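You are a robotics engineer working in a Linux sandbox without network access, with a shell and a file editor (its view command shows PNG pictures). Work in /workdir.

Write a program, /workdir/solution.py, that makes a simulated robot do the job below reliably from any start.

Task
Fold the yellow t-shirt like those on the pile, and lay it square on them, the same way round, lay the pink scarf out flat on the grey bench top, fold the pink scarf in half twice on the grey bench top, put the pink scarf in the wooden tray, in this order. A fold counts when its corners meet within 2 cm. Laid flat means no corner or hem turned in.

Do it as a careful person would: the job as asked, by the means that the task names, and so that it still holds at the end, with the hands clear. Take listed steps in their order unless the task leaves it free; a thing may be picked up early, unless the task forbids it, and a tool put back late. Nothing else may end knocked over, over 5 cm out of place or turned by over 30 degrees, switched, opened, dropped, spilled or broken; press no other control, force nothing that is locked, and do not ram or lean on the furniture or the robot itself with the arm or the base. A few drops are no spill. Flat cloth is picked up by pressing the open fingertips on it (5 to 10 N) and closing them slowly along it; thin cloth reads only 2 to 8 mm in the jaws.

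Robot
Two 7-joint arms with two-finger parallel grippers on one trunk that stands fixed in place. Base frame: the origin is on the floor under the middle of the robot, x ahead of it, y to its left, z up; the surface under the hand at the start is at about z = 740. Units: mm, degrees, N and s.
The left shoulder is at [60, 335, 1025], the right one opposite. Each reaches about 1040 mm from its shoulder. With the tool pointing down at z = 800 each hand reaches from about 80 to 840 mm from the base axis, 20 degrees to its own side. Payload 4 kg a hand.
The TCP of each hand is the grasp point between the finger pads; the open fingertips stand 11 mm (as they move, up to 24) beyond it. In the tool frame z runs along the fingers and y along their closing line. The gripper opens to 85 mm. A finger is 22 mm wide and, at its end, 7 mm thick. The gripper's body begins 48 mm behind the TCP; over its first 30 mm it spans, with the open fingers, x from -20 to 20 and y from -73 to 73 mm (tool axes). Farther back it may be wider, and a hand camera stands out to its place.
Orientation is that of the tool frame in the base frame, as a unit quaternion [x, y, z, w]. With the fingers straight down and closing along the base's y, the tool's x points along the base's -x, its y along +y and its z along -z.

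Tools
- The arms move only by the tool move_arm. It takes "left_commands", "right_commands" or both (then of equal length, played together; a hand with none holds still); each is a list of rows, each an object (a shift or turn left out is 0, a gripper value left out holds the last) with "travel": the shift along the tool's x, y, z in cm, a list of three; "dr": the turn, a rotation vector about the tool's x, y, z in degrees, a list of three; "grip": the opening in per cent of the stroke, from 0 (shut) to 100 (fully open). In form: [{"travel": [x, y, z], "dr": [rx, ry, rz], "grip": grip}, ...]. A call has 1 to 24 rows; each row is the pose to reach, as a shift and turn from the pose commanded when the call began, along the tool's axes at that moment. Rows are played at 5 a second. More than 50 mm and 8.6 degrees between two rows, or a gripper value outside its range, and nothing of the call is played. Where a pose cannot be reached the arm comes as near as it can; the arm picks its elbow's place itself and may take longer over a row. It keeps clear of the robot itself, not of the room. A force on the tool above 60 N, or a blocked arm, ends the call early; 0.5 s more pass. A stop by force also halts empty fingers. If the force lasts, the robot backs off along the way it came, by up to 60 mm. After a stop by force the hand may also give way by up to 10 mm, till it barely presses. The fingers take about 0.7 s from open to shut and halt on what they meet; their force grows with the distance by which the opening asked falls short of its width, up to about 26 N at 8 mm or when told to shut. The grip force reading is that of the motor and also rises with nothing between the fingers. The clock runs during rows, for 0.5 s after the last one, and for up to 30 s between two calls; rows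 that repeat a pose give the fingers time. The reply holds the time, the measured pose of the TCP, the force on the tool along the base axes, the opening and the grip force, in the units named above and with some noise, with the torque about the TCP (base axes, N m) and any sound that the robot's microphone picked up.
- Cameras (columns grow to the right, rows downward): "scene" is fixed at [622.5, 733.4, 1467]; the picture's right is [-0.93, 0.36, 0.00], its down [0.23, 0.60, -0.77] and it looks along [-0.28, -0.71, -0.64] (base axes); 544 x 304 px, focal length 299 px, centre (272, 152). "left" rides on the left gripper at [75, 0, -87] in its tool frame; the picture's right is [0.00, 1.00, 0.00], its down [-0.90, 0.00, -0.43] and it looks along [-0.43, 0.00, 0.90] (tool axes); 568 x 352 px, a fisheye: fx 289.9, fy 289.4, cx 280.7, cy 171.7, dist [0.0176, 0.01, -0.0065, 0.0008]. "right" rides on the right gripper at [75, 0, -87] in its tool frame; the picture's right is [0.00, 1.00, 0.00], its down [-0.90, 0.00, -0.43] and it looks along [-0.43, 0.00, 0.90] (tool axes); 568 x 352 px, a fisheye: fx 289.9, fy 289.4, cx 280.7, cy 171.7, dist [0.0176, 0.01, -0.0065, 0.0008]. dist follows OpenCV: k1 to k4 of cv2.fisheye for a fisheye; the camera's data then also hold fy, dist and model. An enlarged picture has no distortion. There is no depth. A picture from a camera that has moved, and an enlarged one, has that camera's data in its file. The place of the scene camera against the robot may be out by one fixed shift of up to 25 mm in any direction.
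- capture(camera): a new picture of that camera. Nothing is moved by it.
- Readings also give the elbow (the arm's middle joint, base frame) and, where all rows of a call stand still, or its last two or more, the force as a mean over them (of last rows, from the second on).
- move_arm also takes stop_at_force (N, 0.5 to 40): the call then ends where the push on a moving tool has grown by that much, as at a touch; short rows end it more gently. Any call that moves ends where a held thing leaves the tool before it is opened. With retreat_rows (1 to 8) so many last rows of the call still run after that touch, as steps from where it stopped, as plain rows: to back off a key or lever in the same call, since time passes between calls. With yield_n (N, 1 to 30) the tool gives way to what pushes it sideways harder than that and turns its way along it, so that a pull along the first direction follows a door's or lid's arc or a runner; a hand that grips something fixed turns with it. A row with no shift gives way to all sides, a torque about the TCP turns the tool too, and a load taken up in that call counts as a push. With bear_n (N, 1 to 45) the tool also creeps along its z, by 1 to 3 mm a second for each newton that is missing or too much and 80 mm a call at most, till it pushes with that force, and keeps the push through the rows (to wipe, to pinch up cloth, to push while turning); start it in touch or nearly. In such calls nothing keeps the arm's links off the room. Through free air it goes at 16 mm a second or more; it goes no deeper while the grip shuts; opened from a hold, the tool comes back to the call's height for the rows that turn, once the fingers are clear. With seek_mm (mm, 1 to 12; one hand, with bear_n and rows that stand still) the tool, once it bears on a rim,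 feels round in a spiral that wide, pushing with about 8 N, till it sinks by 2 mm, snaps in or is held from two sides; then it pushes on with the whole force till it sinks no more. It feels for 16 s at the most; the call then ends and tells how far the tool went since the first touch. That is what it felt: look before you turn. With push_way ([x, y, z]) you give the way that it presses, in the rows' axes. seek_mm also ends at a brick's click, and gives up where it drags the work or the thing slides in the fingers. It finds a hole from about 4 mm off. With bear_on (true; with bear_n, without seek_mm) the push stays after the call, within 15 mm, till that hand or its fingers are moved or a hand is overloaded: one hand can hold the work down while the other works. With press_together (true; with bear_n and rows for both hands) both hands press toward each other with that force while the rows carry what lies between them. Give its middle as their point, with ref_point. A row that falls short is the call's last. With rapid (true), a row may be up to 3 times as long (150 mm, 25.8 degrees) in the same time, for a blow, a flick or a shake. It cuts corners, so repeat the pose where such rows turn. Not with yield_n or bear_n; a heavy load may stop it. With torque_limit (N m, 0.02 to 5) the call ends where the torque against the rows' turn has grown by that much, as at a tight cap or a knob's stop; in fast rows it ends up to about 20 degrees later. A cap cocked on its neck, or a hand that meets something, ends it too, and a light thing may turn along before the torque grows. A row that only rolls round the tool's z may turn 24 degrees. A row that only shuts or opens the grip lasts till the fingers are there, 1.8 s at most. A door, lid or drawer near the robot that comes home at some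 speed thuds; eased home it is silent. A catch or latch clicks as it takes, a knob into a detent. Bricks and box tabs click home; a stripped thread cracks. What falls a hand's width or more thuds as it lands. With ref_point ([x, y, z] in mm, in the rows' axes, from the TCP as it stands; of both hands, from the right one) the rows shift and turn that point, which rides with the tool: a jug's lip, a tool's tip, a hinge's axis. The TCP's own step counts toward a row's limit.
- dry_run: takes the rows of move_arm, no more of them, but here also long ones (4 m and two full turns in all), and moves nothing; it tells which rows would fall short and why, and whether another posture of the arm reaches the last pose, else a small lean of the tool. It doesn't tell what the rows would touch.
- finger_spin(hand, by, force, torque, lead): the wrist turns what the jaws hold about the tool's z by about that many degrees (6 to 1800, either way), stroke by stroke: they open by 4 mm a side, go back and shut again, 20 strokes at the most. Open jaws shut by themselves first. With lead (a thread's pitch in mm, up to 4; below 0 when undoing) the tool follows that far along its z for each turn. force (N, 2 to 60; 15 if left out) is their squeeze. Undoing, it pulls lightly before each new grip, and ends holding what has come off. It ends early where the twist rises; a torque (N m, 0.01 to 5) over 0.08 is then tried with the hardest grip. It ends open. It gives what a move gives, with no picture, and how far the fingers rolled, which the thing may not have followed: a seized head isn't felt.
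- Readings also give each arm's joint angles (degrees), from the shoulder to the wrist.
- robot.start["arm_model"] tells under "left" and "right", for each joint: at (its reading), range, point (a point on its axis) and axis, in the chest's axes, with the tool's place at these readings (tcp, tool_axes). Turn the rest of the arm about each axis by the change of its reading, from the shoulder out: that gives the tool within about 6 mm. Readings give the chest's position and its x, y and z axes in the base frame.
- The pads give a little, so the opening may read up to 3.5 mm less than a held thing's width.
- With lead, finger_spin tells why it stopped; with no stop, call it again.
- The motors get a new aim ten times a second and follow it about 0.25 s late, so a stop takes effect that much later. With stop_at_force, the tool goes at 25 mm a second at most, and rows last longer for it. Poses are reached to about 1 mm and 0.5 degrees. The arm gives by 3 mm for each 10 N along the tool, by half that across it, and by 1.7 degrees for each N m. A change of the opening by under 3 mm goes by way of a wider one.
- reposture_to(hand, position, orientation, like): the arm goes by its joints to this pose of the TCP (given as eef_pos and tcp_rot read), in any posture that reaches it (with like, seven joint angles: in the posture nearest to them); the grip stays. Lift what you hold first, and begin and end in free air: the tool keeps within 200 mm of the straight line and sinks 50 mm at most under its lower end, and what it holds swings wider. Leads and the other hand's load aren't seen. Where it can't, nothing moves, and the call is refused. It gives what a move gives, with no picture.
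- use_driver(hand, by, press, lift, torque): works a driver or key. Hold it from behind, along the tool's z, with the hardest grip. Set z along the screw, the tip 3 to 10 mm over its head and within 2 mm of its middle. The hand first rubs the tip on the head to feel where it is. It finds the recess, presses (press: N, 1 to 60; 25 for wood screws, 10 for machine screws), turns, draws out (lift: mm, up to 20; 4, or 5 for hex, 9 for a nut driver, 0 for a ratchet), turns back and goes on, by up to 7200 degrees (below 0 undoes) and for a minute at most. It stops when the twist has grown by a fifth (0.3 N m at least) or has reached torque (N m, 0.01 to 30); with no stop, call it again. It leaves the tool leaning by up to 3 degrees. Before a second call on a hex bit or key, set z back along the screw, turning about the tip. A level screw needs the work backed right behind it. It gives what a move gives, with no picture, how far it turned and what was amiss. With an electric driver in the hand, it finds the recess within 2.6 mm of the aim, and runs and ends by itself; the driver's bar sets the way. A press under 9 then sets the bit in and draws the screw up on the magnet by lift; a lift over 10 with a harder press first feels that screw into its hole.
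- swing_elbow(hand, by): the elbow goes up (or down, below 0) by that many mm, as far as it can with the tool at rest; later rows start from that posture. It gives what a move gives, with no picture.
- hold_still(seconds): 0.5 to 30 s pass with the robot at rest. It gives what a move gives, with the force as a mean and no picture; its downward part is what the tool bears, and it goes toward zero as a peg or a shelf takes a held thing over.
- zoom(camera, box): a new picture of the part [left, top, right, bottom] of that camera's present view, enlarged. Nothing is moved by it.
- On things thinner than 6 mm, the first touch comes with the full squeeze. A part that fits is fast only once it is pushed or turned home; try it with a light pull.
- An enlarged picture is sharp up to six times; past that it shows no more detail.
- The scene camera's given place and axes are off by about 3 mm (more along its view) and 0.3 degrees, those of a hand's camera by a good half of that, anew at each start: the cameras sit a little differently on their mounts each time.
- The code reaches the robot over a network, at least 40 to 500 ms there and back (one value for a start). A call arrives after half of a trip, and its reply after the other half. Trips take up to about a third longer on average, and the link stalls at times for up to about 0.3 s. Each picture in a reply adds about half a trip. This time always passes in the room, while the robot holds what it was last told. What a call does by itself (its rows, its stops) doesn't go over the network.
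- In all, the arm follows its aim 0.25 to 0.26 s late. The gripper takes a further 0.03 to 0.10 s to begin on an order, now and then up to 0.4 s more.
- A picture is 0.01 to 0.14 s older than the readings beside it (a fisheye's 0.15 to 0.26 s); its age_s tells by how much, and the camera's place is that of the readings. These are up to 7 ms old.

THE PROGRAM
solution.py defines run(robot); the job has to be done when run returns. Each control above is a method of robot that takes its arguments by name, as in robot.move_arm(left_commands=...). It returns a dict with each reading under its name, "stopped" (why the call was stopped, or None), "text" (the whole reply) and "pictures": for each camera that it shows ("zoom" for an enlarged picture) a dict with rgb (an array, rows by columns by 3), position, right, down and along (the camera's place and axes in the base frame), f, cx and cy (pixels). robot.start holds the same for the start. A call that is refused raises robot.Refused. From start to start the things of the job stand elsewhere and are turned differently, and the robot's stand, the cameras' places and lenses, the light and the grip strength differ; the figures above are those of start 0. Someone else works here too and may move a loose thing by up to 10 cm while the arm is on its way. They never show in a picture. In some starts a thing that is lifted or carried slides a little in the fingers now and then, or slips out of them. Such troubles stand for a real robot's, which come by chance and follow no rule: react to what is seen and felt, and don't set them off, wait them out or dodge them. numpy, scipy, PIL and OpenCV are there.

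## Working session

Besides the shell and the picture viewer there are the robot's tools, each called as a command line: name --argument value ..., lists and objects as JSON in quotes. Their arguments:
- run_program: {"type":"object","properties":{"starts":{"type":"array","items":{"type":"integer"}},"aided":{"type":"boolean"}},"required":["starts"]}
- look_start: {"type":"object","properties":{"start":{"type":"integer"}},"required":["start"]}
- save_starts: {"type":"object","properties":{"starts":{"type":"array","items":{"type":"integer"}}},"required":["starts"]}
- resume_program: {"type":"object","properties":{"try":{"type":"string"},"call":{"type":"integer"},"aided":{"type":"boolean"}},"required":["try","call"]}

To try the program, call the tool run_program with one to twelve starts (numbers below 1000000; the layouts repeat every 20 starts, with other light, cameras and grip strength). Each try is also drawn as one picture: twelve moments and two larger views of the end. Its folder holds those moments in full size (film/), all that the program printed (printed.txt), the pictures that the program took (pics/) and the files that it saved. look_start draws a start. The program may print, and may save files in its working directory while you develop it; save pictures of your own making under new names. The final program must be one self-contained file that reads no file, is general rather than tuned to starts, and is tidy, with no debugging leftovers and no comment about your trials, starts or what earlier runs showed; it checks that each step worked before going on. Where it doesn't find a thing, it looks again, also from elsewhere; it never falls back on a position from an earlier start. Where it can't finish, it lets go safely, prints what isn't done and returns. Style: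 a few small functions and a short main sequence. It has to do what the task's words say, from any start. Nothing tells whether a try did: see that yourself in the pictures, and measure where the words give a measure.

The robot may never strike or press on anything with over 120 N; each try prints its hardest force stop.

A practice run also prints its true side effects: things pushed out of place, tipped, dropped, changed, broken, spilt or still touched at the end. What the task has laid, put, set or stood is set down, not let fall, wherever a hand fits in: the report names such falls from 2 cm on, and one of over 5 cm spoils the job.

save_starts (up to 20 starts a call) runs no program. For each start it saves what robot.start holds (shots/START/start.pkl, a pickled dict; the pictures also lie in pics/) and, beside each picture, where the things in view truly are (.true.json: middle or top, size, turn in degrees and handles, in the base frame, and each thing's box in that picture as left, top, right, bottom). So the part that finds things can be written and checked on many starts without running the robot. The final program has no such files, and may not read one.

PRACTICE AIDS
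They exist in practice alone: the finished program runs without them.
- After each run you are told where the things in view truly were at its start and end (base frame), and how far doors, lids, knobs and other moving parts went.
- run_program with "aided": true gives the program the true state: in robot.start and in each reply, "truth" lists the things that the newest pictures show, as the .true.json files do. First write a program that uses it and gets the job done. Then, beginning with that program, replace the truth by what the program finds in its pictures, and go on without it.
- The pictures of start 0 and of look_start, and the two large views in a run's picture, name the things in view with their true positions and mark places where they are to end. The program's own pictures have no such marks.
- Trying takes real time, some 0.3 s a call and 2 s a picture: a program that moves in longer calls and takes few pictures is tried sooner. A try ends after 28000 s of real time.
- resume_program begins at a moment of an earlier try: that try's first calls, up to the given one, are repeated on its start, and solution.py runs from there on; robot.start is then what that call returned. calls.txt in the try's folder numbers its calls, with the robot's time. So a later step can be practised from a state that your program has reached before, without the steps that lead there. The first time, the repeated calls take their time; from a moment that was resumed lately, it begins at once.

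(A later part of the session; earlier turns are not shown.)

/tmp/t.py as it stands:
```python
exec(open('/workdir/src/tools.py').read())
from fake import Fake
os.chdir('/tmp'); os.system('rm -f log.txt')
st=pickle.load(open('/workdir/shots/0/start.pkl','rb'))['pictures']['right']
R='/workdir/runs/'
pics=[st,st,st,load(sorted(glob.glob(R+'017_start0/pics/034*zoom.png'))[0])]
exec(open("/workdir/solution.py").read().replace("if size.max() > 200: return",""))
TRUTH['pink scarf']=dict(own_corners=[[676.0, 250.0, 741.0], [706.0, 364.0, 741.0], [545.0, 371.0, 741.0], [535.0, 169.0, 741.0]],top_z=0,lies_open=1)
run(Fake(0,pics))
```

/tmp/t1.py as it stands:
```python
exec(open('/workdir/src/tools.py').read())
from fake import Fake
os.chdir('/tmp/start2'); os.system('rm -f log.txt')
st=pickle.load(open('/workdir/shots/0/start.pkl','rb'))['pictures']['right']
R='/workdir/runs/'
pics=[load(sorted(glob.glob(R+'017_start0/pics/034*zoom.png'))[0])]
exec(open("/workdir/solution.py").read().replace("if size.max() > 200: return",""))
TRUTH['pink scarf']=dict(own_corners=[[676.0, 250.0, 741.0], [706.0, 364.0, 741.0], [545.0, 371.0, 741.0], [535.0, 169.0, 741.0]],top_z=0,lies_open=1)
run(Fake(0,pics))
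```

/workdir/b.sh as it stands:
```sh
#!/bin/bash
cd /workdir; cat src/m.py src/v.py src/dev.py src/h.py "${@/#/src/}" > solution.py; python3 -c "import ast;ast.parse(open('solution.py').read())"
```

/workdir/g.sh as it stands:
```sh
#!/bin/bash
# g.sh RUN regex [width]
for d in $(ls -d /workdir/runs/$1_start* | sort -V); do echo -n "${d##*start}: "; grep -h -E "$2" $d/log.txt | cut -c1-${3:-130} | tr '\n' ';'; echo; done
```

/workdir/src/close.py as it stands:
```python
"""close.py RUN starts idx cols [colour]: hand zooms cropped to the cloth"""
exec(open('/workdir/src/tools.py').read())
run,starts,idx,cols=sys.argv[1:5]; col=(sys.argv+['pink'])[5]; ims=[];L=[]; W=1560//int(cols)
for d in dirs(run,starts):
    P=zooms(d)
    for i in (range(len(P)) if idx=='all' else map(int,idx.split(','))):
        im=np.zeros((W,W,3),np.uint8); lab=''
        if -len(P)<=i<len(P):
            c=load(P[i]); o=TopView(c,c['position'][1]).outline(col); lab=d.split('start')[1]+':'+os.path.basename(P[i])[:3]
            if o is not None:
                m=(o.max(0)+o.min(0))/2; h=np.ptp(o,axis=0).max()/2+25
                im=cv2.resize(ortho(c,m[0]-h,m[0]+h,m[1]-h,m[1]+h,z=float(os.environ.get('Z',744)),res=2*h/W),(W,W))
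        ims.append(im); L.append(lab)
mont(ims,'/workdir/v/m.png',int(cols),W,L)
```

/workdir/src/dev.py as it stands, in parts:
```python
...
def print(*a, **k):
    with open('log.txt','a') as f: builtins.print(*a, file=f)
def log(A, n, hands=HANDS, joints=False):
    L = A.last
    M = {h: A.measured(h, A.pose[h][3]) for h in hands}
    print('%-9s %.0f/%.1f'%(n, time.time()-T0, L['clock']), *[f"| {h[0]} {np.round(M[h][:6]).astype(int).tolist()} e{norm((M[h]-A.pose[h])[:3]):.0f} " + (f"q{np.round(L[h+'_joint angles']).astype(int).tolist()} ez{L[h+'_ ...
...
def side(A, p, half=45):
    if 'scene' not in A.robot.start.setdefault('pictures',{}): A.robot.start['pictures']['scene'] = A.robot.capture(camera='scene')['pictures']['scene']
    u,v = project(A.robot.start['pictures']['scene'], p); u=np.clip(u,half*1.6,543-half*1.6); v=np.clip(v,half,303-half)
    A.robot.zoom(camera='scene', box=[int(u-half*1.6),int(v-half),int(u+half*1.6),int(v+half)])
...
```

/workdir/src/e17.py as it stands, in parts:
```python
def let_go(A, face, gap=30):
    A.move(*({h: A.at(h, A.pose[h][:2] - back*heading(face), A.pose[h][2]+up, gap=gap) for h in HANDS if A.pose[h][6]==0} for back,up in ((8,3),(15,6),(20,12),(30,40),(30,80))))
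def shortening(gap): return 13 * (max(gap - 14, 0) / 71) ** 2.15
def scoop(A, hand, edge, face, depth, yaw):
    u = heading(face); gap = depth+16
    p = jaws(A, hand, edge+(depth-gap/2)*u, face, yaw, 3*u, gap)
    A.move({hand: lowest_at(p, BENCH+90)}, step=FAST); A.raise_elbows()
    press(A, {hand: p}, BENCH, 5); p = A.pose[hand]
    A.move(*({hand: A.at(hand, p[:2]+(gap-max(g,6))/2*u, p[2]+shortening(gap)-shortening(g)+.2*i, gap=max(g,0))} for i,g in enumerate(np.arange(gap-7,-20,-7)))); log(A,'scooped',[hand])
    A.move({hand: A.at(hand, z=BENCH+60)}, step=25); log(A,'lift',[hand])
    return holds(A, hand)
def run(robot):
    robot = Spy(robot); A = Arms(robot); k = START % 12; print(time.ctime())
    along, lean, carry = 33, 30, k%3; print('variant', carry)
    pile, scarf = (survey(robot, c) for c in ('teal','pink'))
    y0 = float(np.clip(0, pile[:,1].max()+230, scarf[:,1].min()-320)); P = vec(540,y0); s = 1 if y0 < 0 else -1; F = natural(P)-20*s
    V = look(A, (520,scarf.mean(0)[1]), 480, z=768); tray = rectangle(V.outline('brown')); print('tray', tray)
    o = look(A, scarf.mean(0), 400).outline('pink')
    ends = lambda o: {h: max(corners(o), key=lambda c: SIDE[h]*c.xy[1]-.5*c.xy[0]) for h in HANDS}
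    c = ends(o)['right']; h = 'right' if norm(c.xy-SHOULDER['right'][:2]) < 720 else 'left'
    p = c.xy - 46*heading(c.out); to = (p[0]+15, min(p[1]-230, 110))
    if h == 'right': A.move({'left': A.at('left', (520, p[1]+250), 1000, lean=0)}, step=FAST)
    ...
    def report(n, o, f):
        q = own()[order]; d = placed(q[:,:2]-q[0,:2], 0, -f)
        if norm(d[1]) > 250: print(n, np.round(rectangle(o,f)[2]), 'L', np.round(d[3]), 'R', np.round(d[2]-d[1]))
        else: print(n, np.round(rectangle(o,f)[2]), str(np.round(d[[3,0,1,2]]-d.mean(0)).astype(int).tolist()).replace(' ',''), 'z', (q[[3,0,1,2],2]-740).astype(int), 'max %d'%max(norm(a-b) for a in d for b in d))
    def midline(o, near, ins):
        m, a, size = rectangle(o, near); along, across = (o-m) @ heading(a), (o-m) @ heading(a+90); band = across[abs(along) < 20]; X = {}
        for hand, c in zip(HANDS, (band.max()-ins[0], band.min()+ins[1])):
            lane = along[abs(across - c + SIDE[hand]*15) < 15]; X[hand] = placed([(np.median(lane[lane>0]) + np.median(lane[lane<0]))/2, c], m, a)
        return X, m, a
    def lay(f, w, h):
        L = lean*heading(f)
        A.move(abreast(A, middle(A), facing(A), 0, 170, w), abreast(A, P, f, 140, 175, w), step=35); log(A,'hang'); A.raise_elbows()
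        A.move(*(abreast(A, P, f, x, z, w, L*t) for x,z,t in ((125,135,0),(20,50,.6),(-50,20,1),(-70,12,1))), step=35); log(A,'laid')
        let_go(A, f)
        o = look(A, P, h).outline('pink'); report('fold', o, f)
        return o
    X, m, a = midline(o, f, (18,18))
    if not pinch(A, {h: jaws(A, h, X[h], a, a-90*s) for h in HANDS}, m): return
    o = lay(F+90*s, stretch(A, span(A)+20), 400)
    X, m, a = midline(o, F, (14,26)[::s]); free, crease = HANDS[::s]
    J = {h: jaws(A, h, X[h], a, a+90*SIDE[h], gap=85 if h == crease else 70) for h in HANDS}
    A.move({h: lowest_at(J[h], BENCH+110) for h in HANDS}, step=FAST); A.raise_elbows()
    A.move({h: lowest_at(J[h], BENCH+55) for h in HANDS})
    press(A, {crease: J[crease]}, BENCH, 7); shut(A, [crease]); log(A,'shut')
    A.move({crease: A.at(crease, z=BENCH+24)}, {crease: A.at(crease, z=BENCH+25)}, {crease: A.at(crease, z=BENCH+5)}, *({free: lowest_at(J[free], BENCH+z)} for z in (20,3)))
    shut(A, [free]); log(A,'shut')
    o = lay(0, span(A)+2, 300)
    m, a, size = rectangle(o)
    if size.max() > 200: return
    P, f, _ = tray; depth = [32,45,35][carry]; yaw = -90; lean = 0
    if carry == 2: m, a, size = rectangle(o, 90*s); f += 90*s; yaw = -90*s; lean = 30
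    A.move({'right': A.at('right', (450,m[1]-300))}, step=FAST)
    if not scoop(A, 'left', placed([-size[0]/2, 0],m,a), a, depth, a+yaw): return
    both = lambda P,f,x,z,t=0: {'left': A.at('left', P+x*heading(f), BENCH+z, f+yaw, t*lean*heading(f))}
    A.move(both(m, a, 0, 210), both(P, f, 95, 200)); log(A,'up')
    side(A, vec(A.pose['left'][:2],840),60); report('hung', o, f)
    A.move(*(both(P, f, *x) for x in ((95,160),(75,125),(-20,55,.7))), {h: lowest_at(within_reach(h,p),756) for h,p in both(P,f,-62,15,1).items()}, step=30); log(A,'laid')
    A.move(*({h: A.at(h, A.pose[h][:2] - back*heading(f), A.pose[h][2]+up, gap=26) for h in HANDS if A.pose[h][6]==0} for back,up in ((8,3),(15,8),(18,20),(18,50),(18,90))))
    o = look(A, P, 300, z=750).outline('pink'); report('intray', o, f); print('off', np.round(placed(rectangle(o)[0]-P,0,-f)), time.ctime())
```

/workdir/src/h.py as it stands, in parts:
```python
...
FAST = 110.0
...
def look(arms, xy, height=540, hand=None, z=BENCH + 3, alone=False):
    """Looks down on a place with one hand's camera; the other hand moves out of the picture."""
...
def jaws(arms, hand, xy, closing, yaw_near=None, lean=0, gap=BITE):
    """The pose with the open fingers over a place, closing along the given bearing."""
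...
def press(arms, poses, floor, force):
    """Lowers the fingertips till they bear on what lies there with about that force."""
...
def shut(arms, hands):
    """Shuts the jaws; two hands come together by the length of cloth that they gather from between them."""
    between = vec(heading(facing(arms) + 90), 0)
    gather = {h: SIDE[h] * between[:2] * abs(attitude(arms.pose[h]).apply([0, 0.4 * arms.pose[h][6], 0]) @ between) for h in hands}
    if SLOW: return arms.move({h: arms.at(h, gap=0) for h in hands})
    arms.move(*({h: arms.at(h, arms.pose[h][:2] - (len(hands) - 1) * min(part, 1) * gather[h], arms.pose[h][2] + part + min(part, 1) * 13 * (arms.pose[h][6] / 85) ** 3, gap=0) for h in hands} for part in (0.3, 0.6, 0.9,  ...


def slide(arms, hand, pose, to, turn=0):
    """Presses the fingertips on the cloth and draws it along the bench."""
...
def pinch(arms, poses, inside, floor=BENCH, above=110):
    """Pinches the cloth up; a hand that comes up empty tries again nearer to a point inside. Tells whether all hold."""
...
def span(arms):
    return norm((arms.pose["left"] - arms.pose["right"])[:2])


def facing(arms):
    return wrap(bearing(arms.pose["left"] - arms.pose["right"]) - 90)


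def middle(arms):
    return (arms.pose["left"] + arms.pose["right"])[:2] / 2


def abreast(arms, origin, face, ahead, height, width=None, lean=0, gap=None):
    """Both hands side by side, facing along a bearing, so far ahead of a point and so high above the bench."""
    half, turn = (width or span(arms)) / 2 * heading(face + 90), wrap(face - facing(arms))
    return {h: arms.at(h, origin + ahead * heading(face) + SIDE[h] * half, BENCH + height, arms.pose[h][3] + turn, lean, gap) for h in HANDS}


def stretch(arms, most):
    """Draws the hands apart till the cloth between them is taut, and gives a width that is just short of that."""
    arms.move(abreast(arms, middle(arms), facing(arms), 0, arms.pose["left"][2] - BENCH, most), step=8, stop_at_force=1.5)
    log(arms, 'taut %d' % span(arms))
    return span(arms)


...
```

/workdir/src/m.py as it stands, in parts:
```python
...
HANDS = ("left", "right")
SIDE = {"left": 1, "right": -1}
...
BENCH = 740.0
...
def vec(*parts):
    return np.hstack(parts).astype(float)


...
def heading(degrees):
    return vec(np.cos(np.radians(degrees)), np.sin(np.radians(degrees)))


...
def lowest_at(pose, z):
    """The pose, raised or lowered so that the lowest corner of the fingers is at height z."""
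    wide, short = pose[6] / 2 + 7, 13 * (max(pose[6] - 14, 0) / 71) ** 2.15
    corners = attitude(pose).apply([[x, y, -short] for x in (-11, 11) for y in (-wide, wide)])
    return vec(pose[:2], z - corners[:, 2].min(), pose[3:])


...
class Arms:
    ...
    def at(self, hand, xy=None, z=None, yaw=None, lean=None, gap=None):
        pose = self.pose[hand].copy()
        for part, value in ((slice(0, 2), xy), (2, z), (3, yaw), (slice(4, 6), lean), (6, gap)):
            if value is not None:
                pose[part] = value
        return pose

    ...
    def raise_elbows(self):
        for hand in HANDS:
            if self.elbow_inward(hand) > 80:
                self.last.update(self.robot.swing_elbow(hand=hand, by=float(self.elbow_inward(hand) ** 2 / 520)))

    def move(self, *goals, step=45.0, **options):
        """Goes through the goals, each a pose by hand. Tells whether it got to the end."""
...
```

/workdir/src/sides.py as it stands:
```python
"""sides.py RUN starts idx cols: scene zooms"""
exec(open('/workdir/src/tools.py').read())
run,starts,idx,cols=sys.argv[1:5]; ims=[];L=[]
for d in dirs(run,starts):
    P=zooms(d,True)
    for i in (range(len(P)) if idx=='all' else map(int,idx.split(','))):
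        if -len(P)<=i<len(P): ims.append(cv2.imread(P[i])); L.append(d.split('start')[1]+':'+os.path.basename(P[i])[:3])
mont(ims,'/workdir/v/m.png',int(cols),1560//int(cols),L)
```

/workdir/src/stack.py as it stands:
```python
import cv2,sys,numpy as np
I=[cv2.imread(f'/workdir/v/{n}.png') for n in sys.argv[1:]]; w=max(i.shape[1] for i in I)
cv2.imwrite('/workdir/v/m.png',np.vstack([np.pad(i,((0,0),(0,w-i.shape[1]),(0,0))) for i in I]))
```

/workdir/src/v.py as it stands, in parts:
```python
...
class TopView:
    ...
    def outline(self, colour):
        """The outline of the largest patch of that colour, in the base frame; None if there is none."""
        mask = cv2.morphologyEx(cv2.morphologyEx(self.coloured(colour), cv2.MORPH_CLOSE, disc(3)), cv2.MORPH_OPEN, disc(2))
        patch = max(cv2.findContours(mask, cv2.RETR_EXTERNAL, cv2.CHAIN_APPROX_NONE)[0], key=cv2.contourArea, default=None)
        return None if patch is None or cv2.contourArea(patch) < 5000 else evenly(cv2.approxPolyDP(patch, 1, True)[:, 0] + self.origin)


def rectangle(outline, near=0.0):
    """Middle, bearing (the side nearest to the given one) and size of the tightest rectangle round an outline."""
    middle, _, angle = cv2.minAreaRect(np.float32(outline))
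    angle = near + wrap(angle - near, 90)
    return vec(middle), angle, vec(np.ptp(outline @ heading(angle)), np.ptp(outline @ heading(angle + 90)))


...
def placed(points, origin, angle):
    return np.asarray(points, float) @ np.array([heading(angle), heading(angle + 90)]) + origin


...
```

View /workdir/v/m.png

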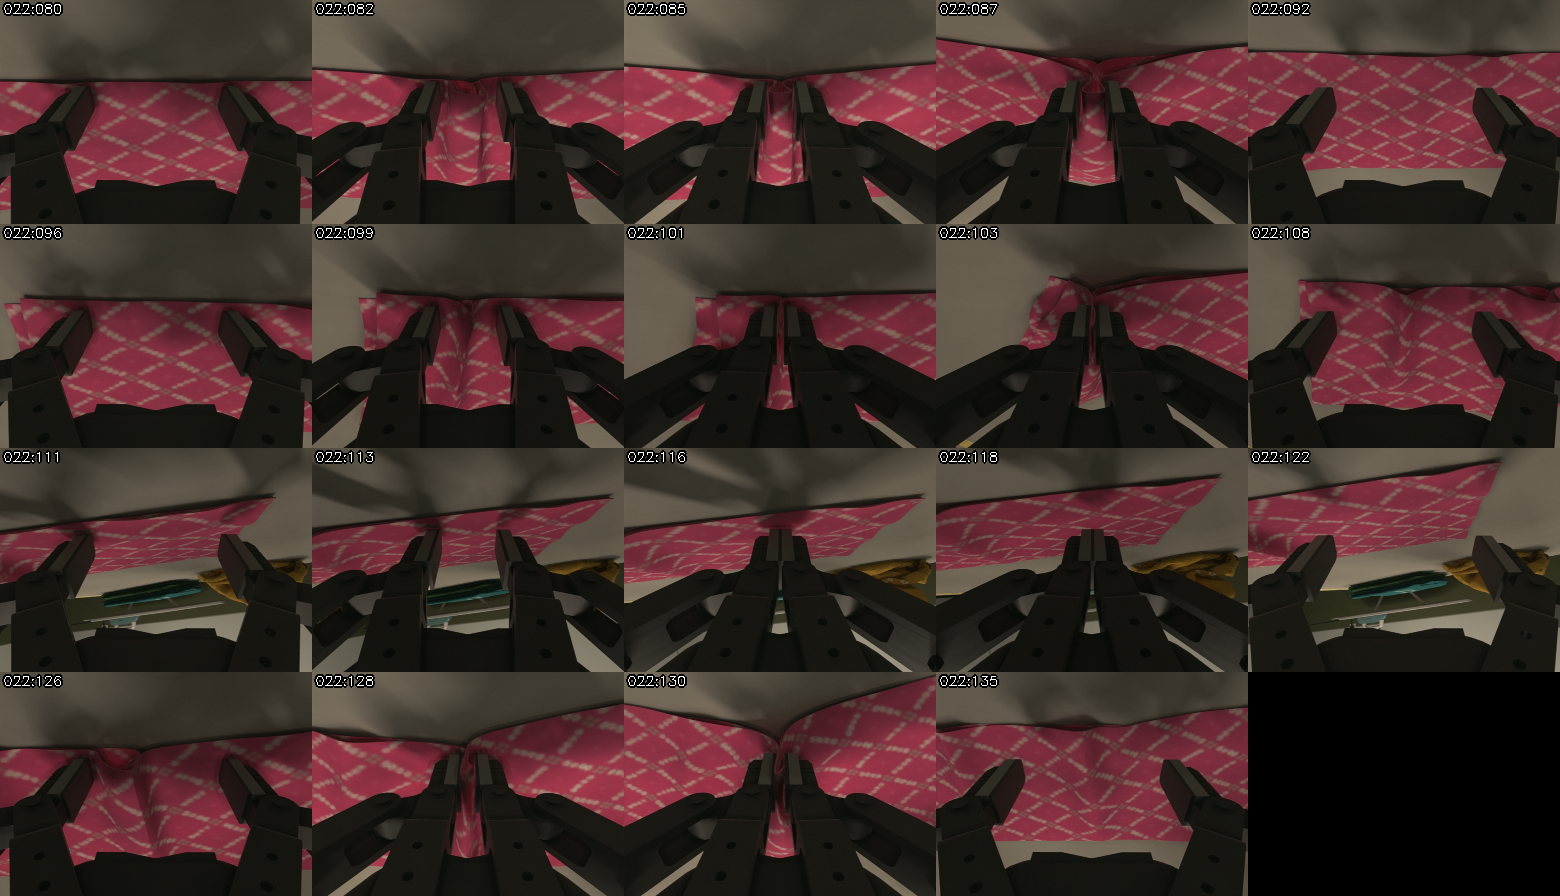

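```bash
cd /workdir
python3 - <<'E'
s=open('src/e17.py').read()
head=s[:s.index("    def lay(f, w, h)")]
head=head.replace("def run(robot):",'''def spread(A, hands, gap):
    A.move(*({h: A.at(h, z=A.pose[h][2]-shortening(g), gap=g) for h in hands} for g in np.linspace(0,gap,int(gap/9)+1)[1:]))
def gather(A, J, force):
    A.move({h: lowest_at(J[h], BENCH+110) for h in J}, step=FAST); A.raise_elbows()
    for n in range(3):
        press(A, J, BENCH, force); shut(A, J); log(A,'shut',J)
        if max(A.last[h+'_width'] for h in J) > 8: A.move(*[{h: A.at(h) for h in J}]*4); log(A,'wait',J)
        if max(A.last[h+'_width'] for h in J) < 9.5 or n == 2: break
        print('JAM'); spread(A, J, max(p[6] for p in J.values()))
        J = {h: vec(p[:6], p[6]-7) for h,p in J.items()}
def run(robot):''').replace("print('variant', carry)","gap2 = [60,75][k%2]; print('variant', carry, gap2)")
tail='''    def lay(f, w, h):
        L = lean*heading(f)
        A.move(abreast(A, middle(A), facing(A), 0, 170, w), abreast(A, P, f, 150, 170, w), step=35); log(A,'hang'); A.raise_elbows()
        side(A, vec(middle(A),840)); report('hung', o, f)
        A.move(*(abreast(A, P, f, x, z, w, L*t) for x,z,t in ((140,148,0),(70,122,.2),(0,80,.6),(-60,35,1),(-100,12,1))), step=30); log(A,'laid')
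        let_go(A, f)
        o2 = look(A, P, h).outline('pink'); report('fold', o2, f)
        return o2
    X, m, a = midline(o, f, (18,18))
    if not pinch(A, {h: jaws(A, h, X[h], a, a-90*s) for h in HANDS}, m): return
    o = lay(F+90*s, stretch(A, span(A)+20), 400)
    X, m, a = midline(o, F, (19,23)[::s])
    gather(A, {h: jaws(A, h, X[h], a, a+90*SIDE[h], gap=gap2) for h in HANDS}, 10)
    o = lay(0, span(A), 300)
    m, a, size = rectangle(o)
    if size.max() > 200: return
    P, f, _ = tray; L = lambda xy,z,yaw=None: {'left': A.at('left', xy, BENCH+z, yaw, 0)}
    A.move({'right': A.at('right', (450,m[1]-300))}, step=FAST)
    if carry == 0:
        u = heading(f+90)
        slide(A, 'left', jaws(A,'left',m,a+45,a-45,gap=85), P-245*u, f-90-a)
        o = look(A, P-245*u, 300, 'left', alone=True).outline('pink'); f -= 90; report('slid', o, f); m, a, size = rectangle(o, f)
        if not scoop(A, 'left', placed([-size[0]/2, 0],m,a), a, 26, a+90): return
        A.move(L(P-140*u,80,f+90), L(P-60*u,75,f+90), step=25); side(A, vec(P-100*u,770)); report('hung', o, f)
        A.move(L(P,50), L(P+50*u,30), L(P+75*u,16), step=25); log(A,'laid')
        A.move(*({'left': A.at('left', A.pose['left'][:2] + back*u, A.pose['left'][2]+up, gap=22)} for back,up in ((4,3),(8,8),(10,20),(10,50),(10,90))))
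    else:
        c = a + [0,90,45*s][carry]; gap = [80,60][k//6]
        gather(A, {'left': jaws(A,'left',m,c,-45,gap=gap)}, 10); yaw = A.pose['left'][3]+f-a
        A.move(L(m,110), L(P,115,yaw), step=30); log(A,'up'); side(A, vec(P,810)); report('hung', o, f)
        A.move(L(P,50), step=20); press(A, L(P,0), BENCH+9, 5); spread(A, ['left'], gap+5); log(A,'spread'); A.move(L(P,90))
    o = look(A, P, 300, z=750).outline('pink'); report('intray', o, f); print('off', np.round(placed(rectangle(o)[0]-P,0,-f)), time.ctime())
'''
open('src/e19.py','w').write(head+tail)
E
./b.sh e19.py;  python3 /tmp/t.py && tail -3 /tmp/log.txt | cut -c1-200; python3 /tmp/t1.py && tail -3 /tmp/start2/log.txt | cut -c1-200
```

```text
   pic 70 zoom left
intray [201. 324.] [[0,0],[0,0],[0,0],[0,0]] z [1 1 1 1] max 0
off [321. 180.] Tue Dec 22 18:47:24 2026
   pic 69 zoom left
intray [327. 282.] [[0,0],[0,0],[0,0],[0,0]] z [1 1 1 1] max 0
off [ 204. -260.] Tue Dec 22 18:47:27 2026
```

run_program --starts '[12,13,2,15,16,17,6,19,8,9,10,11]' --aided true

```text
start 12: the program ran to its end; ended at 176 s after 91 calls; force stops 0; side effects: none; picture: runs/023_start12/film.png
truly, at the start (base frame, mm): yellow t-shirt middle [622.0, -576.0, 774.0], its own corners (two of the hem, then the upper outer ends) [[559.0, -574.0, 742.0], [615.0, -574.0, 741.0], [656.0, -672.0, 741.0], [568.0, -494.0, 741.0]], the middle of its top edge [706.0, -592.0, 745.0], 20% lying open; pink scarf middle [643.0, 284.0, 757.0], its own corners [[676.0, 250.0, 741.0], [706.0, 364.0, 741.0], [545.0, 371.0, 741.0], [535.0, 169.0, 741.0]], 37% lying open; grey bench top top [598.0, -160.0, 740.0], turned 90.0 degrees; wooden tray top [363.0, 240.0, 746.0], turned -90.0 degrees; wooden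 tray middle [363.0, 240.0, 754.0], turned -90.0 degrees; folded teal t-shirt middle [373.0, -515.0, 771.0], turned -80.0 degrees; folded green t-shirt middle [384.0, -503.0, 750.0], turned -82.0 degrees
truly, at the end (base frame, mm): yellow t-shirt middle [622.0, -576.0, 774.0], its own corners (two of the hem, then the upper outer ends) [[559.0, -574.0, 742.0], [615.0, -574.0, 741.0], [656.0, -672.0, 741.0], [568.0, -494.0, 741.0]], the middle of its top edge [706.0, -592.0, 745.0], 20% lying open; pink scarf middle [372.0, -2.0, 742.0], its own corners [[459.0, -76.0, 741.0], [456.0, -82.0, 741.0], [442.0, -84.0, 742.0], [442.0, -82.0, 743.0]], 27% lying open; grey bench top top [598.0, -160.0, 740.0], turned 90.0 degrees; wooden tray top [363.0, 241.0, 746.0], turned -90.0 degrees; wooden tray middle [363.0, 241.0, 754.0], turned -90.0 degrees; folded teal t-shirt middle [373.0, -515.0, 771.0], turned -80.0 degrees; folded green t-shirt middle [384.0, -503.0, 750.0], turned -82.0 degrees

start 13: the program ran to its end; ended at 111 s after 52 calls; force stops 0; side effects: none; picture: runs/023_start13/film.png
truly, at the start (base frame, mm): yellow t-shirt middle [621.0, -576.0, 774.0], its own corners (two of the hem, then the upper outer ends) [[559.0, -574.0, 742.0], [615.0, -575.0, 741.0], [656.0, -672.0, 741.0], [567.0, -494.0, 741.0]], the middle of its top edge [706.0, -592.0, 745.0], 20% lying open; pink scarf middle [643.0, 284.0, 757.0], its own corners [[676.0, 250.0, 741.0], [706.0, 363.0, 741.0], [545.0, 371.0, 741.0], [535.0, 169.0, 741.0]], 37% lying open; grey bench top top [598.0, -160.0, 740.0], turned 90.0 degrees; wooden tray top [363.0, 240.0, 746.0], turned -90.0 degrees; wooden tray middle [363.0, 240.0, 754.0], turned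 -90.0 degrees; folded teal t-shirt middle [339.0, -569.0, 771.0], turned -86.0 degrees; folded green t-shirt middle [351.0, -563.0, 750.0], turned -89.0 degrees
truly, at the end (base frame, mm): yellow t-shirt middle [621.0, -576.0, 774.0], its own corners (two of the hem, then the upper outer ends) [[559.0, -574.0, 742.0], [615.0, -575.0, 741.0], [656.0, -672.0, 741.0], [567.0, -494.0, 741.0]], the middle of its top edge [706.0, -592.0, 745.0], 20% lying open; pink scarf middle [489.0, -157.0, 750.0], its own corners [[596.0, -147.0, 743.0], [587.0, -161.0, 754.0], [544.0, -75.0, 741.0], [546.0, -53.0, 741.0]], 28% lying open; grey bench top top [598.0, -160.0, 740.0], turned 90.0 degrees; wooden tray top [363.0, 240.0, 746.0], turned -90.0 degrees; wooden tray middle [363.0, 240.0, 754.0], turned -90.0 degrees

start 2: the program ran to its end; ended at 122 s after 62 calls; force stops 0; side effects: none; picture: runs/023_start2/film.png
truly, at the start (base frame, mm): yellow t-shirt middle [615.0, -684.0, 774.0], its own corners (two of the hem, then the upper outer ends) [[677.0, -686.0, 742.0], [621.0, -685.0, 741.0], [580.0, -588.0, 741.0], [669.0, -766.0, 741.0]], the middle of its top edge [530.0, -668.0, 745.0], 20% lying open; pink scarf middle [643.0, 184.0, 757.0], its own corners [[676.0, 150.0, 741.0], [706.0, 263.0, 741.0], [545.0, 271.0, 741.0], [535.0, 69.0, 741.0]], 37% lying open; grey bench top top [598.0, -260.0, 740.0], turned 90.0 degrees; wooden tray top [364.0, 122.0, 746.0], turned -90.0 degrees; wooden tray middle [364.0, 122.0, 754.0], turned -90.0 degrees; folded teal t-shirt middle [362.0, -697.0, 771.0], turned -87.0 degrees; folded green t-shirt middle [373.0, -692.0, 750.0], turned -90.0 degrees
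truly, at the end (base frame, mm): yellow t-shirt middle [615.0, -684.0, 774.0], its own corners (two of the hem, then the upper outer ends) [[677.0, -686.0, 742.0], [621.0, -685.0, 741.0], [580.0, -588.0, 741.0], [669.0, -766.0, 741.0]], the middle of its top edge [530.0, -668.0, 745.0], 20% lying open; pink scarf middle [514.0, -313.0, 748.0], its own corners [[501.0, -367.0, 741.0], [636.0, -335.0, 741.0], [596.0, -235.0, 750.0], [570.0, -197.0, 741.0]], 32% lying open; grey bench top top [598.0, -260.0, 740.0], turned 90.0 degrees; wooden tray top [364.0, 122.0, 746.0], turned -90.0 degrees; wooden tray middle [364.0, 122.0, 754.0], turned -90.0 degrees

start 15: the program ran to its end; ended at 128 s after 71 calls; force stops 0; side effects: none; picture: runs/023_start15/film.png
truly, at the start (base frame, mm): yellow t-shirt middle [622.0, -576.0, 774.0], its own corners (two of the hem, then the upper outer ends) [[559.0, -574.0, 742.0], [615.0, -574.0, 741.0], [656.0, -672.0, 741.0], [568.0, -494.0, 741.0]], the middle of its top edge [706.0, -592.0, 745.0], 20% lying open; pink scarf middle [643.0, 284.0, 757.0], its own corners [[676.0, 250.0, 741.0], [706.0, 364.0, 741.0], [545.0, 371.0, 741.0], [535.0, 169.0, 741.0]], 37% lying open; grey bench top top [598.0, -160.0, 740.0], turned 90.0 degrees; wooden tray top [363.0, 240.0, 746.0], turned -90.0 degrees; wooden tray middle [363.0, 240.0, 754.0], turned -90.0 degrees
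truly, at the end (base frame, mm): yellow t-shirt middle [622.0, -576.0, 774.0], its own corners (two of the hem, then the upper outer ends) [[559.0, -574.0, 742.0], [615.0, -574.0, 741.0], [656.0, -672.0, 741.0], [568.0, -494.0, 741.0]], the middle of its top edge [706.0, -592.0, 745.0], 20% lying open; pink scarf middle [533.0, -169.0, 741.0], its own corners [[734.0, -113.0, 741.0], [488.0, 59.0, 741.0], [306.0, -208.0, 741.0], [573.0, -370.0, 741.0]], 96% lying open; grey bench top top [598.0, -160.0, 740.0], turned 90.0 degrees; wooden tray top [363.0, 240.0, 746.0], turned -90.0 degrees; wooden tray middle [363.0, 240.0, 754.0], turned -90.0 degrees

start 16: the program ran to its end; ended at 125 s after 67 calls; force stops 0; side effects: none; picture: runs/023_start16/film.png
truly, at the start (base frame, mm): yellow t-shirt middle [621.0, -476.0, 774.0], its own corners (two of the hem, then the upper outer ends) [[559.0, -474.0, 742.0], [615.0, -475.0, 741.0], [656.0, -572.0, 741.0], [567.0, -394.0, 741.0]], the middle of its top edge [706.0, -492.0, 745.0], 20% lying open; pink scarf middle [643.0, 384.0, 757.0], its own corners [[676.0, 350.0, 741.0], [706.0, 463.0, 741.0], [545.0, 471.0, 741.0], [535.0, 269.0, 741.0]], 37% lying open; grey bench top top [598.0, -60.0, 740.0], turned 90.0 degrees; wooden tray top [361.0, 345.0, 746.0], turned -87.0 degrees; wooden tray middle [361.0, 345.0, 754.0], turned -87.0 degrees; folded teal t-shirt middle [371.0, -437.0, 771.0], turned -101.0 degrees; folded green t-shirt middle [381.0, -438.0, 750.0], turned -104.0 degrees
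truly, at the end (base frame, mm): yellow t-shirt middle [621.0, -476.0, 774.0], its own corners (two of the hem, then the upper outer ends) [[559.0, -474.0, 742.0], [615.0, -475.0, 741.0], [656.0, -572.0, 741.0], [567.0, -394.0, 741.0]], the middle of its top edge [706.0, -492.0, 745.0], 20% lying open; pink scarf middle [514.0, -85.0, 749.0], its own corners [[591.0, -63.0, 741.0], [621.0, -99.0, 742.0], [577.0, 9.0, 746.0], [572.0, 13.0, 742.0]], 27% lying open; grey bench top top [598.0, -60.0, 740.0], turned 90.0 degrees; wooden tray top [361.0, 345.0, 746.0], turned -87.0 degrees; wooden tray middle [361.0, 345.0, 754.0], turned -87.0 degrees

start 17: the program ran to its end; ended at 145 s after 68 calls; force stops 0; side effects: none; picture: runs/023_start17/film.png
truly, at the start (base frame, mm): yellow t-shirt middle [622.0, -576.0, 774.0], its own corners (two of the hem, then the upper outer ends) [[559.0, -574.0, 742.0], [615.0, -574.0, 741.0], [656.0, -672.0, 741.0], [568.0, -494.0, 741.0]], the middle of its top edge [706.0, -592.0, 745.0], 20% lying open; pink scarf middle [643.0, 284.0, 757.0], its own corners [[676.0, 250.0, 741.0], [706.0, 364.0, 741.0], [545.0, 371.0, 741.0], [535.0, 169.0, 741.0]], 37% lying open; grey bench top top [598.0, -160.0, 740.0], turned 90.0 degrees; wooden tray top [363.0, 240.0, 746.0], turned -90.0 degrees; wooden tray middle [363.0, 240.0, 754.0], turned -90.0 degrees; folded teal t-shirt middle [369.0, -533.0, 771.0], turned -101.0 degrees; folded green t-shirt middle [379.0, -535.0, 750.0], turned -103.0 degrees
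truly, at the end (base frame, mm): yellow t-shirt middle [622.0, -576.0, 774.0], its own corners (two of the hem, then the upper outer ends) [[559.0, -574.0, 742.0], [615.0, -574.0, 741.0], [656.0, -672.0, 741.0], [568.0, -494.0, 741.0]], the middle of its top edge [706.0, -592.0, 745.0], 20% lying open; pink scarf middle [479.0, -171.0, 750.0], its own corners [[521.0, -57.0, 743.0], [577.0, -183.0, 747.0], [576.0, -180.0, 749.0], [521.0, -77.0, 747.0]], 26% lying open; grey bench top top [598.0, -160.0, 740.0], turned 90.0 degrees; wooden tray top [363.0, 240.0, 746.0], turned -90.0 degrees; wooden tray middle [363.0, 240.0, 754.0], turned -90.0 degrees

start 6: the program ran to its end; ended at 141 s after 71 calls; force stops 0; side effects: none; picture: runs/023_start6/film.png
truly, at the start (base frame, mm): yellow t-shirt middle [621.0, -576.0, 774.0], its own corners (two of the hem, then the upper outer ends) [[559.0, -574.0, 742.0], [615.0, -575.0, 741.0], [656.0, -672.0, 741.0], [567.0, -494.0, 741.0]], the middle of its top edge [706.0, -592.0, 745.0], 20% lying open; pink scarf middle [643.0, 284.0, 757.0], its own corners [[676.0, 250.0, 741.0], [706.0, 363.0, 741.0], [545.0, 371.0, 741.0], [535.0, 169.0, 741.0]], 37% lying open; grey bench top top [598.0, -160.0, 740.0], turned 90.0 degrees; wooden tray top [363.0, 240.0, 746.0], turned -90.0 degrees; wooden tray middle [363.0, 240.0, 754.0], turned -90.0 degrees; folded teal t-shirt middle [365.0, -584.0, 771.0], turned -79.0 degrees; folded green t-shirt middle [375.0, -571.0, 750.0], turned -81.0 degrees
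truly, at the end (base frame, mm): yellow t-shirt middle [621.0, -576.0, 774.0], its own corners (two of the hem, then the upper outer ends) [[559.0, -574.0, 742.0], [615.0, -575.0, 741.0], [656.0, -672.0, 741.0], [567.0, -494.0, 741.0]], the middle of its top edge [706.0, -592.0, 745.0], 20% lying open; pink scarf middle [539.0, -143.0, 741.0], its own corners [[757.0, -76.0, 751.0], [478.0, 83.0, 741.0], [313.0, -208.0, 741.0], [596.0, -345.0, 741.0]], 99% lying open; grey bench top top [598.0, -160.0, 740.0], turned 90.0 degrees; wooden tray top [363.0, 240.0, 746.0], turned -90.0 degrees; wooden tray middle [363.0, 240.0, 754.0], turned -90.0 degrees

start 19: the program ran to its end; ended at 150 s after 64 calls; force stops 0; side effects: none; picture: runs/023_start19/film.png
truly, at the start (base frame, mm): yellow t-shirt middle [621.0, -476.0, 774.0], its own corners (two of the hem, then the upper outer ends) [[559.0, -474.0, 742.0], [615.0, -475.0, 741.0], [656.0, -572.0, 741.0], [567.0, -394.0, 741.0]], the middle of its top edge [706.0, -492.0, 745.0], 20% lying open; pink scarf middle [643.0, 384.0, 757.0], its own corners [[676.0, 350.0, 741.0], [706.0, 463.0, 741.0], [545.0, 471.0, 741.0], [535.0, 269.0, 741.0]], 37% lying open; grey bench top top [598.0, -60.0, 740.0], turned 90.0 degrees; wooden tray top [363.0, 339.0, 746.0], turned -92.0 degrees; wooden tray middle [363.0, 339.0, 754.0], turned -92.0 degrees
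truly, at the end (base frame, mm): yellow t-shirt middle [621.0, -476.0, 774.0], its own corners (two of the hem, then the upper outer ends) [[559.0, -474.0, 742.0], [615.0, -475.0, 741.0], [656.0, -572.0, 741.0], [567.0, -394.0, 741.0]], the middle of its top edge [706.0, -492.0, 745.0], 20% lying open; pink scarf middle [359.0, 330.0, 759.0], its own corners [[428.0, 381.0, 747.0], [429.0, 382.0, 747.0], [413.0, 299.0, 746.0], [434.0, 342.0, 746.0]], 18% lying open; grey bench top top [598.0, -60.0, 740.0], turned 90.0 degrees; wooden tray top [363.0, 339.0, 746.0], turned -92.0 degrees; wooden tray middle [363.0, 339.0, 754.0], turned -92.0 degrees

start 8: the program ran to its end; ended at 149 s after 65 calls; force stops 0; side effects: none; picture: runs/023_start8/film.png
truly, at the start (base frame, mm): yellow t-shirt middle [615.0, -284.0, 774.0], its own corners (two of the hem, then the upper outer ends) [[677.0, -286.0, 742.0], [621.0, -285.0, 741.0], [580.0, -188.0, 741.0], [669.0, -366.0, 741.0]], the middle of its top edge [530.0, -268.0, 745.0], 20% lying open; pink scarf middle [643.0, 584.0, 757.0], its own corners [[676.0, 550.0, 741.0], [706.0, 663.0, 741.0], [545.0, 671.0, 741.0], [535.0, 469.0, 741.0]], 37% lying open; grey bench top top [598.0, 140.0, 740.0], turned 90.0 degrees; wooden tray top [361.0, 516.0, 746.0], turned -89.0 degrees; wooden tray middle [361.0, 516.0, 754.0], turned -89.0 degrees; folded teal t-shirt middle [367.0, -264.0, 771.0], turned -101.0 degrees
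truly, at the end (base frame, mm): yellow t-shirt middle [615.0, -284.0, 774.0], its own corners (two of the hem, then the upper outer ends) [[677.0, -286.0, 742.0], [621.0, -285.0, 741.0], [580.0, -188.0, 741.0], [669.0, -366.0, 741.0]], the middle of its top edge [530.0, -268.0, 745.0], 20% lying open; pink scarf middle [369.0, 458.0, 755.0], its own corners [[449.0, 496.0, 747.0], [429.0, 459.0, 752.0], [320.0, 316.0, 742.0], [312.0, 324.0, 741.0]], 30% lying open; grey bench top top [598.0, 140.0, 740.0], turned 90.0 degrees; wooden tray top [361.0, 516.0, 746.0], turned -89.0 degrees; wooden tray middle [361.0, 516.0, 754.0], turned -89.0 degrees; folded teal t-shirt middle [367.0, -264.0, 771.0], turned -101.0 degrees; folded green t-shirt middle [377.0, -267.0, 750.0], turned -103.0 degrees

start 9: the program ran to its end; ended at 130 s after 66 calls; force stops 0; side effects: none; picture: runs/023_start9/film.png
truly, at the start (base frame, mm): yellow t-shirt middle [622.0, -576.0, 774.0], its own corners (two of the hem, then the upper outer ends) [[559.0, -574.0, 742.0], [615.0, -574.0, 741.0], [656.0, -672.0, 741.0], [568.0, -494.0, 741.0]], the middle of its top edge [706.0, -592.0, 745.0], 20% lying open; pink scarf middle [643.0, 284.0, 757.0], its own corners [[676.0, 250.0, 741.0], [706.0, 364.0, 741.0], [545.0, 371.0, 741.0], [535.0, 169.0, 741.0]], 37% lying open; grey bench top top [598.0, -160.0, 740.0], turned 90.0 degrees; wooden tray top [363.0, 240.0, 746.0], turned -90.0 degrees; wooden tray middle [363.0, 240.0, 754.0], turned -90.0 degrees
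truly, at the end (base frame, mm): yellow t-shirt middle [622.0, -576.0, 774.0], its own corners (two of the hem, then the upper outer ends) [[559.0, -574.0, 742.0], [615.0, -574.0, 741.0], [656.0, -672.0, 741.0], [568.0, -494.0, 741.0]], the middle of its top edge [706.0, -592.0, 745.0], 20% lying open; pink scarf middle [473.0, -190.0, 748.0], its own corners [[533.0, -70.0, 745.0], [580.0, -192.0, 741.0], [581.0, -195.0, 741.0], [520.0, -87.0, 741.0]], 29% lying open; grey bench top top [598.0, -160.0, 740.0], turned 90.0 degrees; wooden tray top [363.0, 240.0, 746.0], turned -90.0 degrees; wooden tray middle [363.0, 240.0, 754.0], turned -90.0 degrees

start 10: the program ran to its end; ended at 147 s after 75 calls; force stops 0; side effects: none; picture: runs/023_start10/film.png
truly, at the start (base frame, mm): yellow t-shirt middle [622.0, -576.0, 774.0], its own corners (two of the hem, then the upper outer ends) [[559.0, -574.0, 742.0], [615.0, -574.0, 741.0], [656.0, -672.0, 741.0], [568.0, -494.0, 741.0]], the middle of its top edge [706.0, -592.0, 745.0], 20% lying open; pink scarf middle [643.0, 284.0, 757.0], its own corners [[676.0, 250.0, 741.0], [706.0, 364.0, 741.0], [545.0, 371.0, 741.0], [535.0, 169.0, 741.0]], 37% lying open; grey bench top top [598.0, -160.0, 740.0], turned 90.0 degrees; wooden tray top [363.0, 240.0, 746.0], turned -90.0 degrees; wooden tray middle [363.0, 240.0, 754.0], turned -90.0 degrees
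truly, at the end (base frame, mm): yellow t-shirt middle [622.0, -576.0, 774.0], its own corners (two of the hem, then the upper outer ends) [[559.0, -574.0, 742.0], [615.0, -574.0, 741.0], [656.0, -672.0, 741.0], [568.0, -494.0, 741.0]], the middle of its top edge [706.0, -592.0, 745.0], 20% lying open; pink scarf middle [501.0, -198.0, 752.0], its own corners [[659.0, -183.0, 745.0], [605.0, -185.0, 748.0], [576.0, -239.0, 756.0], [491.0, -109.0, 741.0]], 25% lying open; grey bench top top [598.0, -160.0, 740.0], turned 90.0 degrees; wooden tray top [363.0, 240.0, 746.0], turned -90.0 degrees; wooden tray middle [363.0, 240.0, 754.0], turned -90.0 degrees

start 11: the program ran to its end; ended at 167 s after 78 calls; force stops 0; side effects: none; picture: runs/023_start11/film.png
truly, at the start (base frame, mm): yellow t-shirt middle [622.0, -576.0, 774.0], its own corners (two of the hem, then the upper outer ends) [[559.0, -574.0, 742.0], [615.0, -574.0, 741.0], [656.0, -672.0, 741.0], [568.0, -494.0, 741.0]], the middle of its top edge [706.0, -592.0, 745.0], 20% lying open; pink scarf middle [643.0, 284.0, 757.0], its own corners [[676.0, 250.0, 741.0], [706.0, 364.0, 741.0], [545.0, 371.0, 741.0], [535.0, 169.0, 741.0]], 37% lying open; grey bench top top [598.0, -160.0, 740.0], turned 90.0 degrees; wooden tray top [363.0, 240.0, 746.0], turned -90.0 degrees; wooden tray middle [363.0, 240.0, 754.0], turned -90.0 degrees
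truly, at the end (base frame, mm): yellow t-shirt middle [622.0, -576.0, 774.0], its own corners (two of the hem, then the upper outer ends) [[559.0, -574.0, 742.0], [615.0, -574.0, 741.0], [656.0, -672.0, 741.0], [568.0, -494.0, 741.0]], the middle of its top edge [706.0, -592.0, 745.0], 20% lying open; pink scarf middle [349.0, 197.0, 755.0], its own corners [[463.0, 141.0, 753.0], [398.0, 255.0, 747.0], [434.0, 251.0, 747.0], [457.0, 147.0, 747.0]], 28% lying open; grey bench top top [598.0, -160.0, 740.0], turned 90.0 degrees; wooden tray top [363.0, 240.0, 746.0], turned -90.0 degrees; wooden tray middle [363.0, 240.0, 754.0], turned -90.0 degrees
```

```bash
cd /workdir; ./g.sh 023 "^variant|^fit|^fold|^hung|^slid \[|^intray|RETRY|JAM|!" 90 | sed -E 's/ seen [^;]*//g; s/hung \[[0-9. ]*\]/hung/g'; python3 src/close.py 023 all -2 12; cp v/m.png v/a.png; python3 src/sides.py 023 all -1 6; cp v/m.png v/b.png; Z=750 python3 src/close.py 023 all -1 12; cp v/m.png v/c.png; python3 src/stack.py a b c
```

```text
2: variant 2 60;fit 0 0.81;fit 1 0.95;hung L [12. -1.] R [9. 2.];fold [169. 337.] L [ 6. -2.] R [1. 1.];hung [[11,80],[-83,-76],[48,-50],[25,46]] z [27  1  1  1] max 182;fold [224. 231.] [[-6,86],[-75,-84],[60,-52],[20,48]] z [ 1  1  1 10] max 183;
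6: variant 0 60;fit 0 0.82;fit 1 0.91;fit 2 0.84;fit 3 0.94;
8: variant 2 60;fit 0 0.95;hung L [ 3. -0.] R [7. 5.];fold [171. 343.] L [3. 2.] R [4. 2.];hung [[4,28],[12,-8],[-5,-8],[-10,-12]] z [26 19 18 24] max 41;fold [178. 169.] [[-1,26],[6,-8],[2,-8],[-8,-12]] z [6 4 2 1] max 38;JAM;hung [[47,130],[50,65],[-44,-101],[-52,-93]] z [66 29  2  1] max 248;intray [191. 243.] [[72,97],[52,60],[-58,-82],[-66,-74]] z [ 7 12  2  1] max 221;
9: variant 0 75;fit 0 0.67;fit 1 0.97;hung L [ 12. -16.] R [  0. -17.];   ! 54 left hand out of reach, approached as far as the arm can: row 1 (row 1: the arm wo;fold [168. 317.] L [  1. -12.] R [-14. -11.];   ! 56 left hand out of reach, approached as far as the arm can: row 3 (row 3: the arm wo;   ! 59 stopped in row 3 (left hand): the arm was blocked (arm near the other arm); the co;hung [[-23,54],[6,42],[4,-48],[13,-48]] z [66 47 34 36] max 108;fold [199. 236.] [[-34,49],[-20,66],[26,-56],[27,-59]] z [1 5 1 1] max 133;
10: variant 1 60;fit 0 0.68;fit 1 0.94;hung L [14. -1.] R [2. 1.];   ! 55 left hand out of reach, approached as far as the arm can: row 1 (row 1: the arm wo;fold [166. 290.] L [ 4. -1.] R [4. 3.];   ! 57 left hand out of reach, approached as far as the arm can: row 3 (row 3: the arm wo;JAM;JAM;hung [[-25,35],[-31,37],[20,-17],[37,-56]] z [85  1 21 50] max 115;fold [240. 165.] [[-92,70],[76,-4],[22,-6],[-7,-60]] z [ 1  5  8 16] max 183;
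11: variant 2 75;fit 0 0.82;fit 1 0.96;hung L [14. -8.] R [ 5. -4.];   ! 53 left hand out of reach, approached as far as the arm can: row 1 (row 1: the arm wo;fold [173. 303.] L [ 4. -6.] R [ 2. -3.];hung [[-18,47],[-2,33],[7,-46],[13,-34]] z [56 47 56 55] max 96;   ! 63 left hand out of reach, approached as far as the arm can: row 11 (row 11: the arm ;fold [186. 199.] [[-17,46],[-4,42],[7,-52],[14,-36]] z [1 2 9 7] max 101;hung [[22,-36],[26,-44],[-26,37],[-21,43]] z [ 7 10 77 83] max 99;intray [213. 212.] [[19,-51],[25,-57],[-40,56],[-4,52]] z [ 7 13  7  7] max 131;
12: variant 0 60;fit 0 0.68;fit 1 0.94;fit 2 0.95;hung L [ 7. -1.] R [ 1. -2.];fold [171. 339.] L [ 1. -1.] R [-0. -1.];hung [[-14,6],[-6,6],[10,-10],[9,-2]] z [22 18 19 26] max 28;fold [174. 182.] [[-5,10],[1,6],[3,-8],[2,-8]] z [1 1 2 3] max 19;slid [175. 184.] [[-5,9],[1,7],[3,-8],[1,-7]] z [1 1 2 3] max 19;
13: variant 1 75;fit 0 0.93;hung L [8. 3.] R [ 4. -0.];   ! 39 left hand out of reach, approached as far as the arm can: row 1 (row 1: the arm wo;fold [169. 291.] L [0. 0.] R [1. 2.];   ! 41 left hand out of reach, approached as far as the arm can: row 3 (row 3: the arm wo;   ! 46 left hand out of reach, approached as far as the arm can: row 1 (row 1: the arm wo;hung L [1. 0.] R [-6.  1.];   ! 49 left hand out of reach, approached as far as the arm can: row 17 (row 17: the arm ;fold [185. 231.] [[-24,34],[-22,56],[28,-38],[19,-52]] z [ 1  1  3 14] max 115;
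15: variant 0 75;fit 0 0.84;fit 1 0.76;fit 2 0.86;fit 3 0.88;
16: variant 1 60;fit 0 0.72;fit 1 0.96;hung L [10. -5.] R [ 3. -3.];fold [173. 347.] L [ 4. -3.] R [ 1. -2.];hung [[-13,44],[-20,-29],[14,-47],[21,33]] z [32  1  1 32] max 94;fold [212. 184.] [[-18,48],[1,-28],[31,-64],[-13,44]] z [2 1 2 6] max 122;
17: variant 2 75;fit 0 0.83;fit 1 0.97;hung L [14. -3.] R [ 3. -1.];   ! 56 left hand out of reach, approached as far as the arm can: row 1 (row 1: the arm wo;fold [176. 276.] L [ 5. -4.] R [ 1. -1.];   ! 58 left hand out of reach, approached as far as the arm can: row 3 (row 3: the arm wo;hung [[-4,36],[10,22],[-11,-32],[5,-28]] z [60 44 44 52] max 68;fold [194. 225.] [[-28,47],[-28,67],[28,-59],[27,-56]] z [7 3 7 9] max 137;
19: variant 1 75;fit 0 0.96;hung L [8. 3.] R [5. 0.];fold [170. 341.] L [ 4. -0.] R [3. 0.];hung [[-26,2],[-6,-16],[15,6],[18,8]] z [38 17 36 38] max 44;fold [184. 176.] [[-18,9],[18,-18],[1,4],[0,5]] z [1 1 1 1] max 45;hung [[-12,-45],[12,10],[-1,17],[2,18]] z [ 8 54 55 60] max 64;intray [170. 149.] [[-11,-52],[8,-9],[1,30],[2,31]] z [6 6 7 7] max 84;
```

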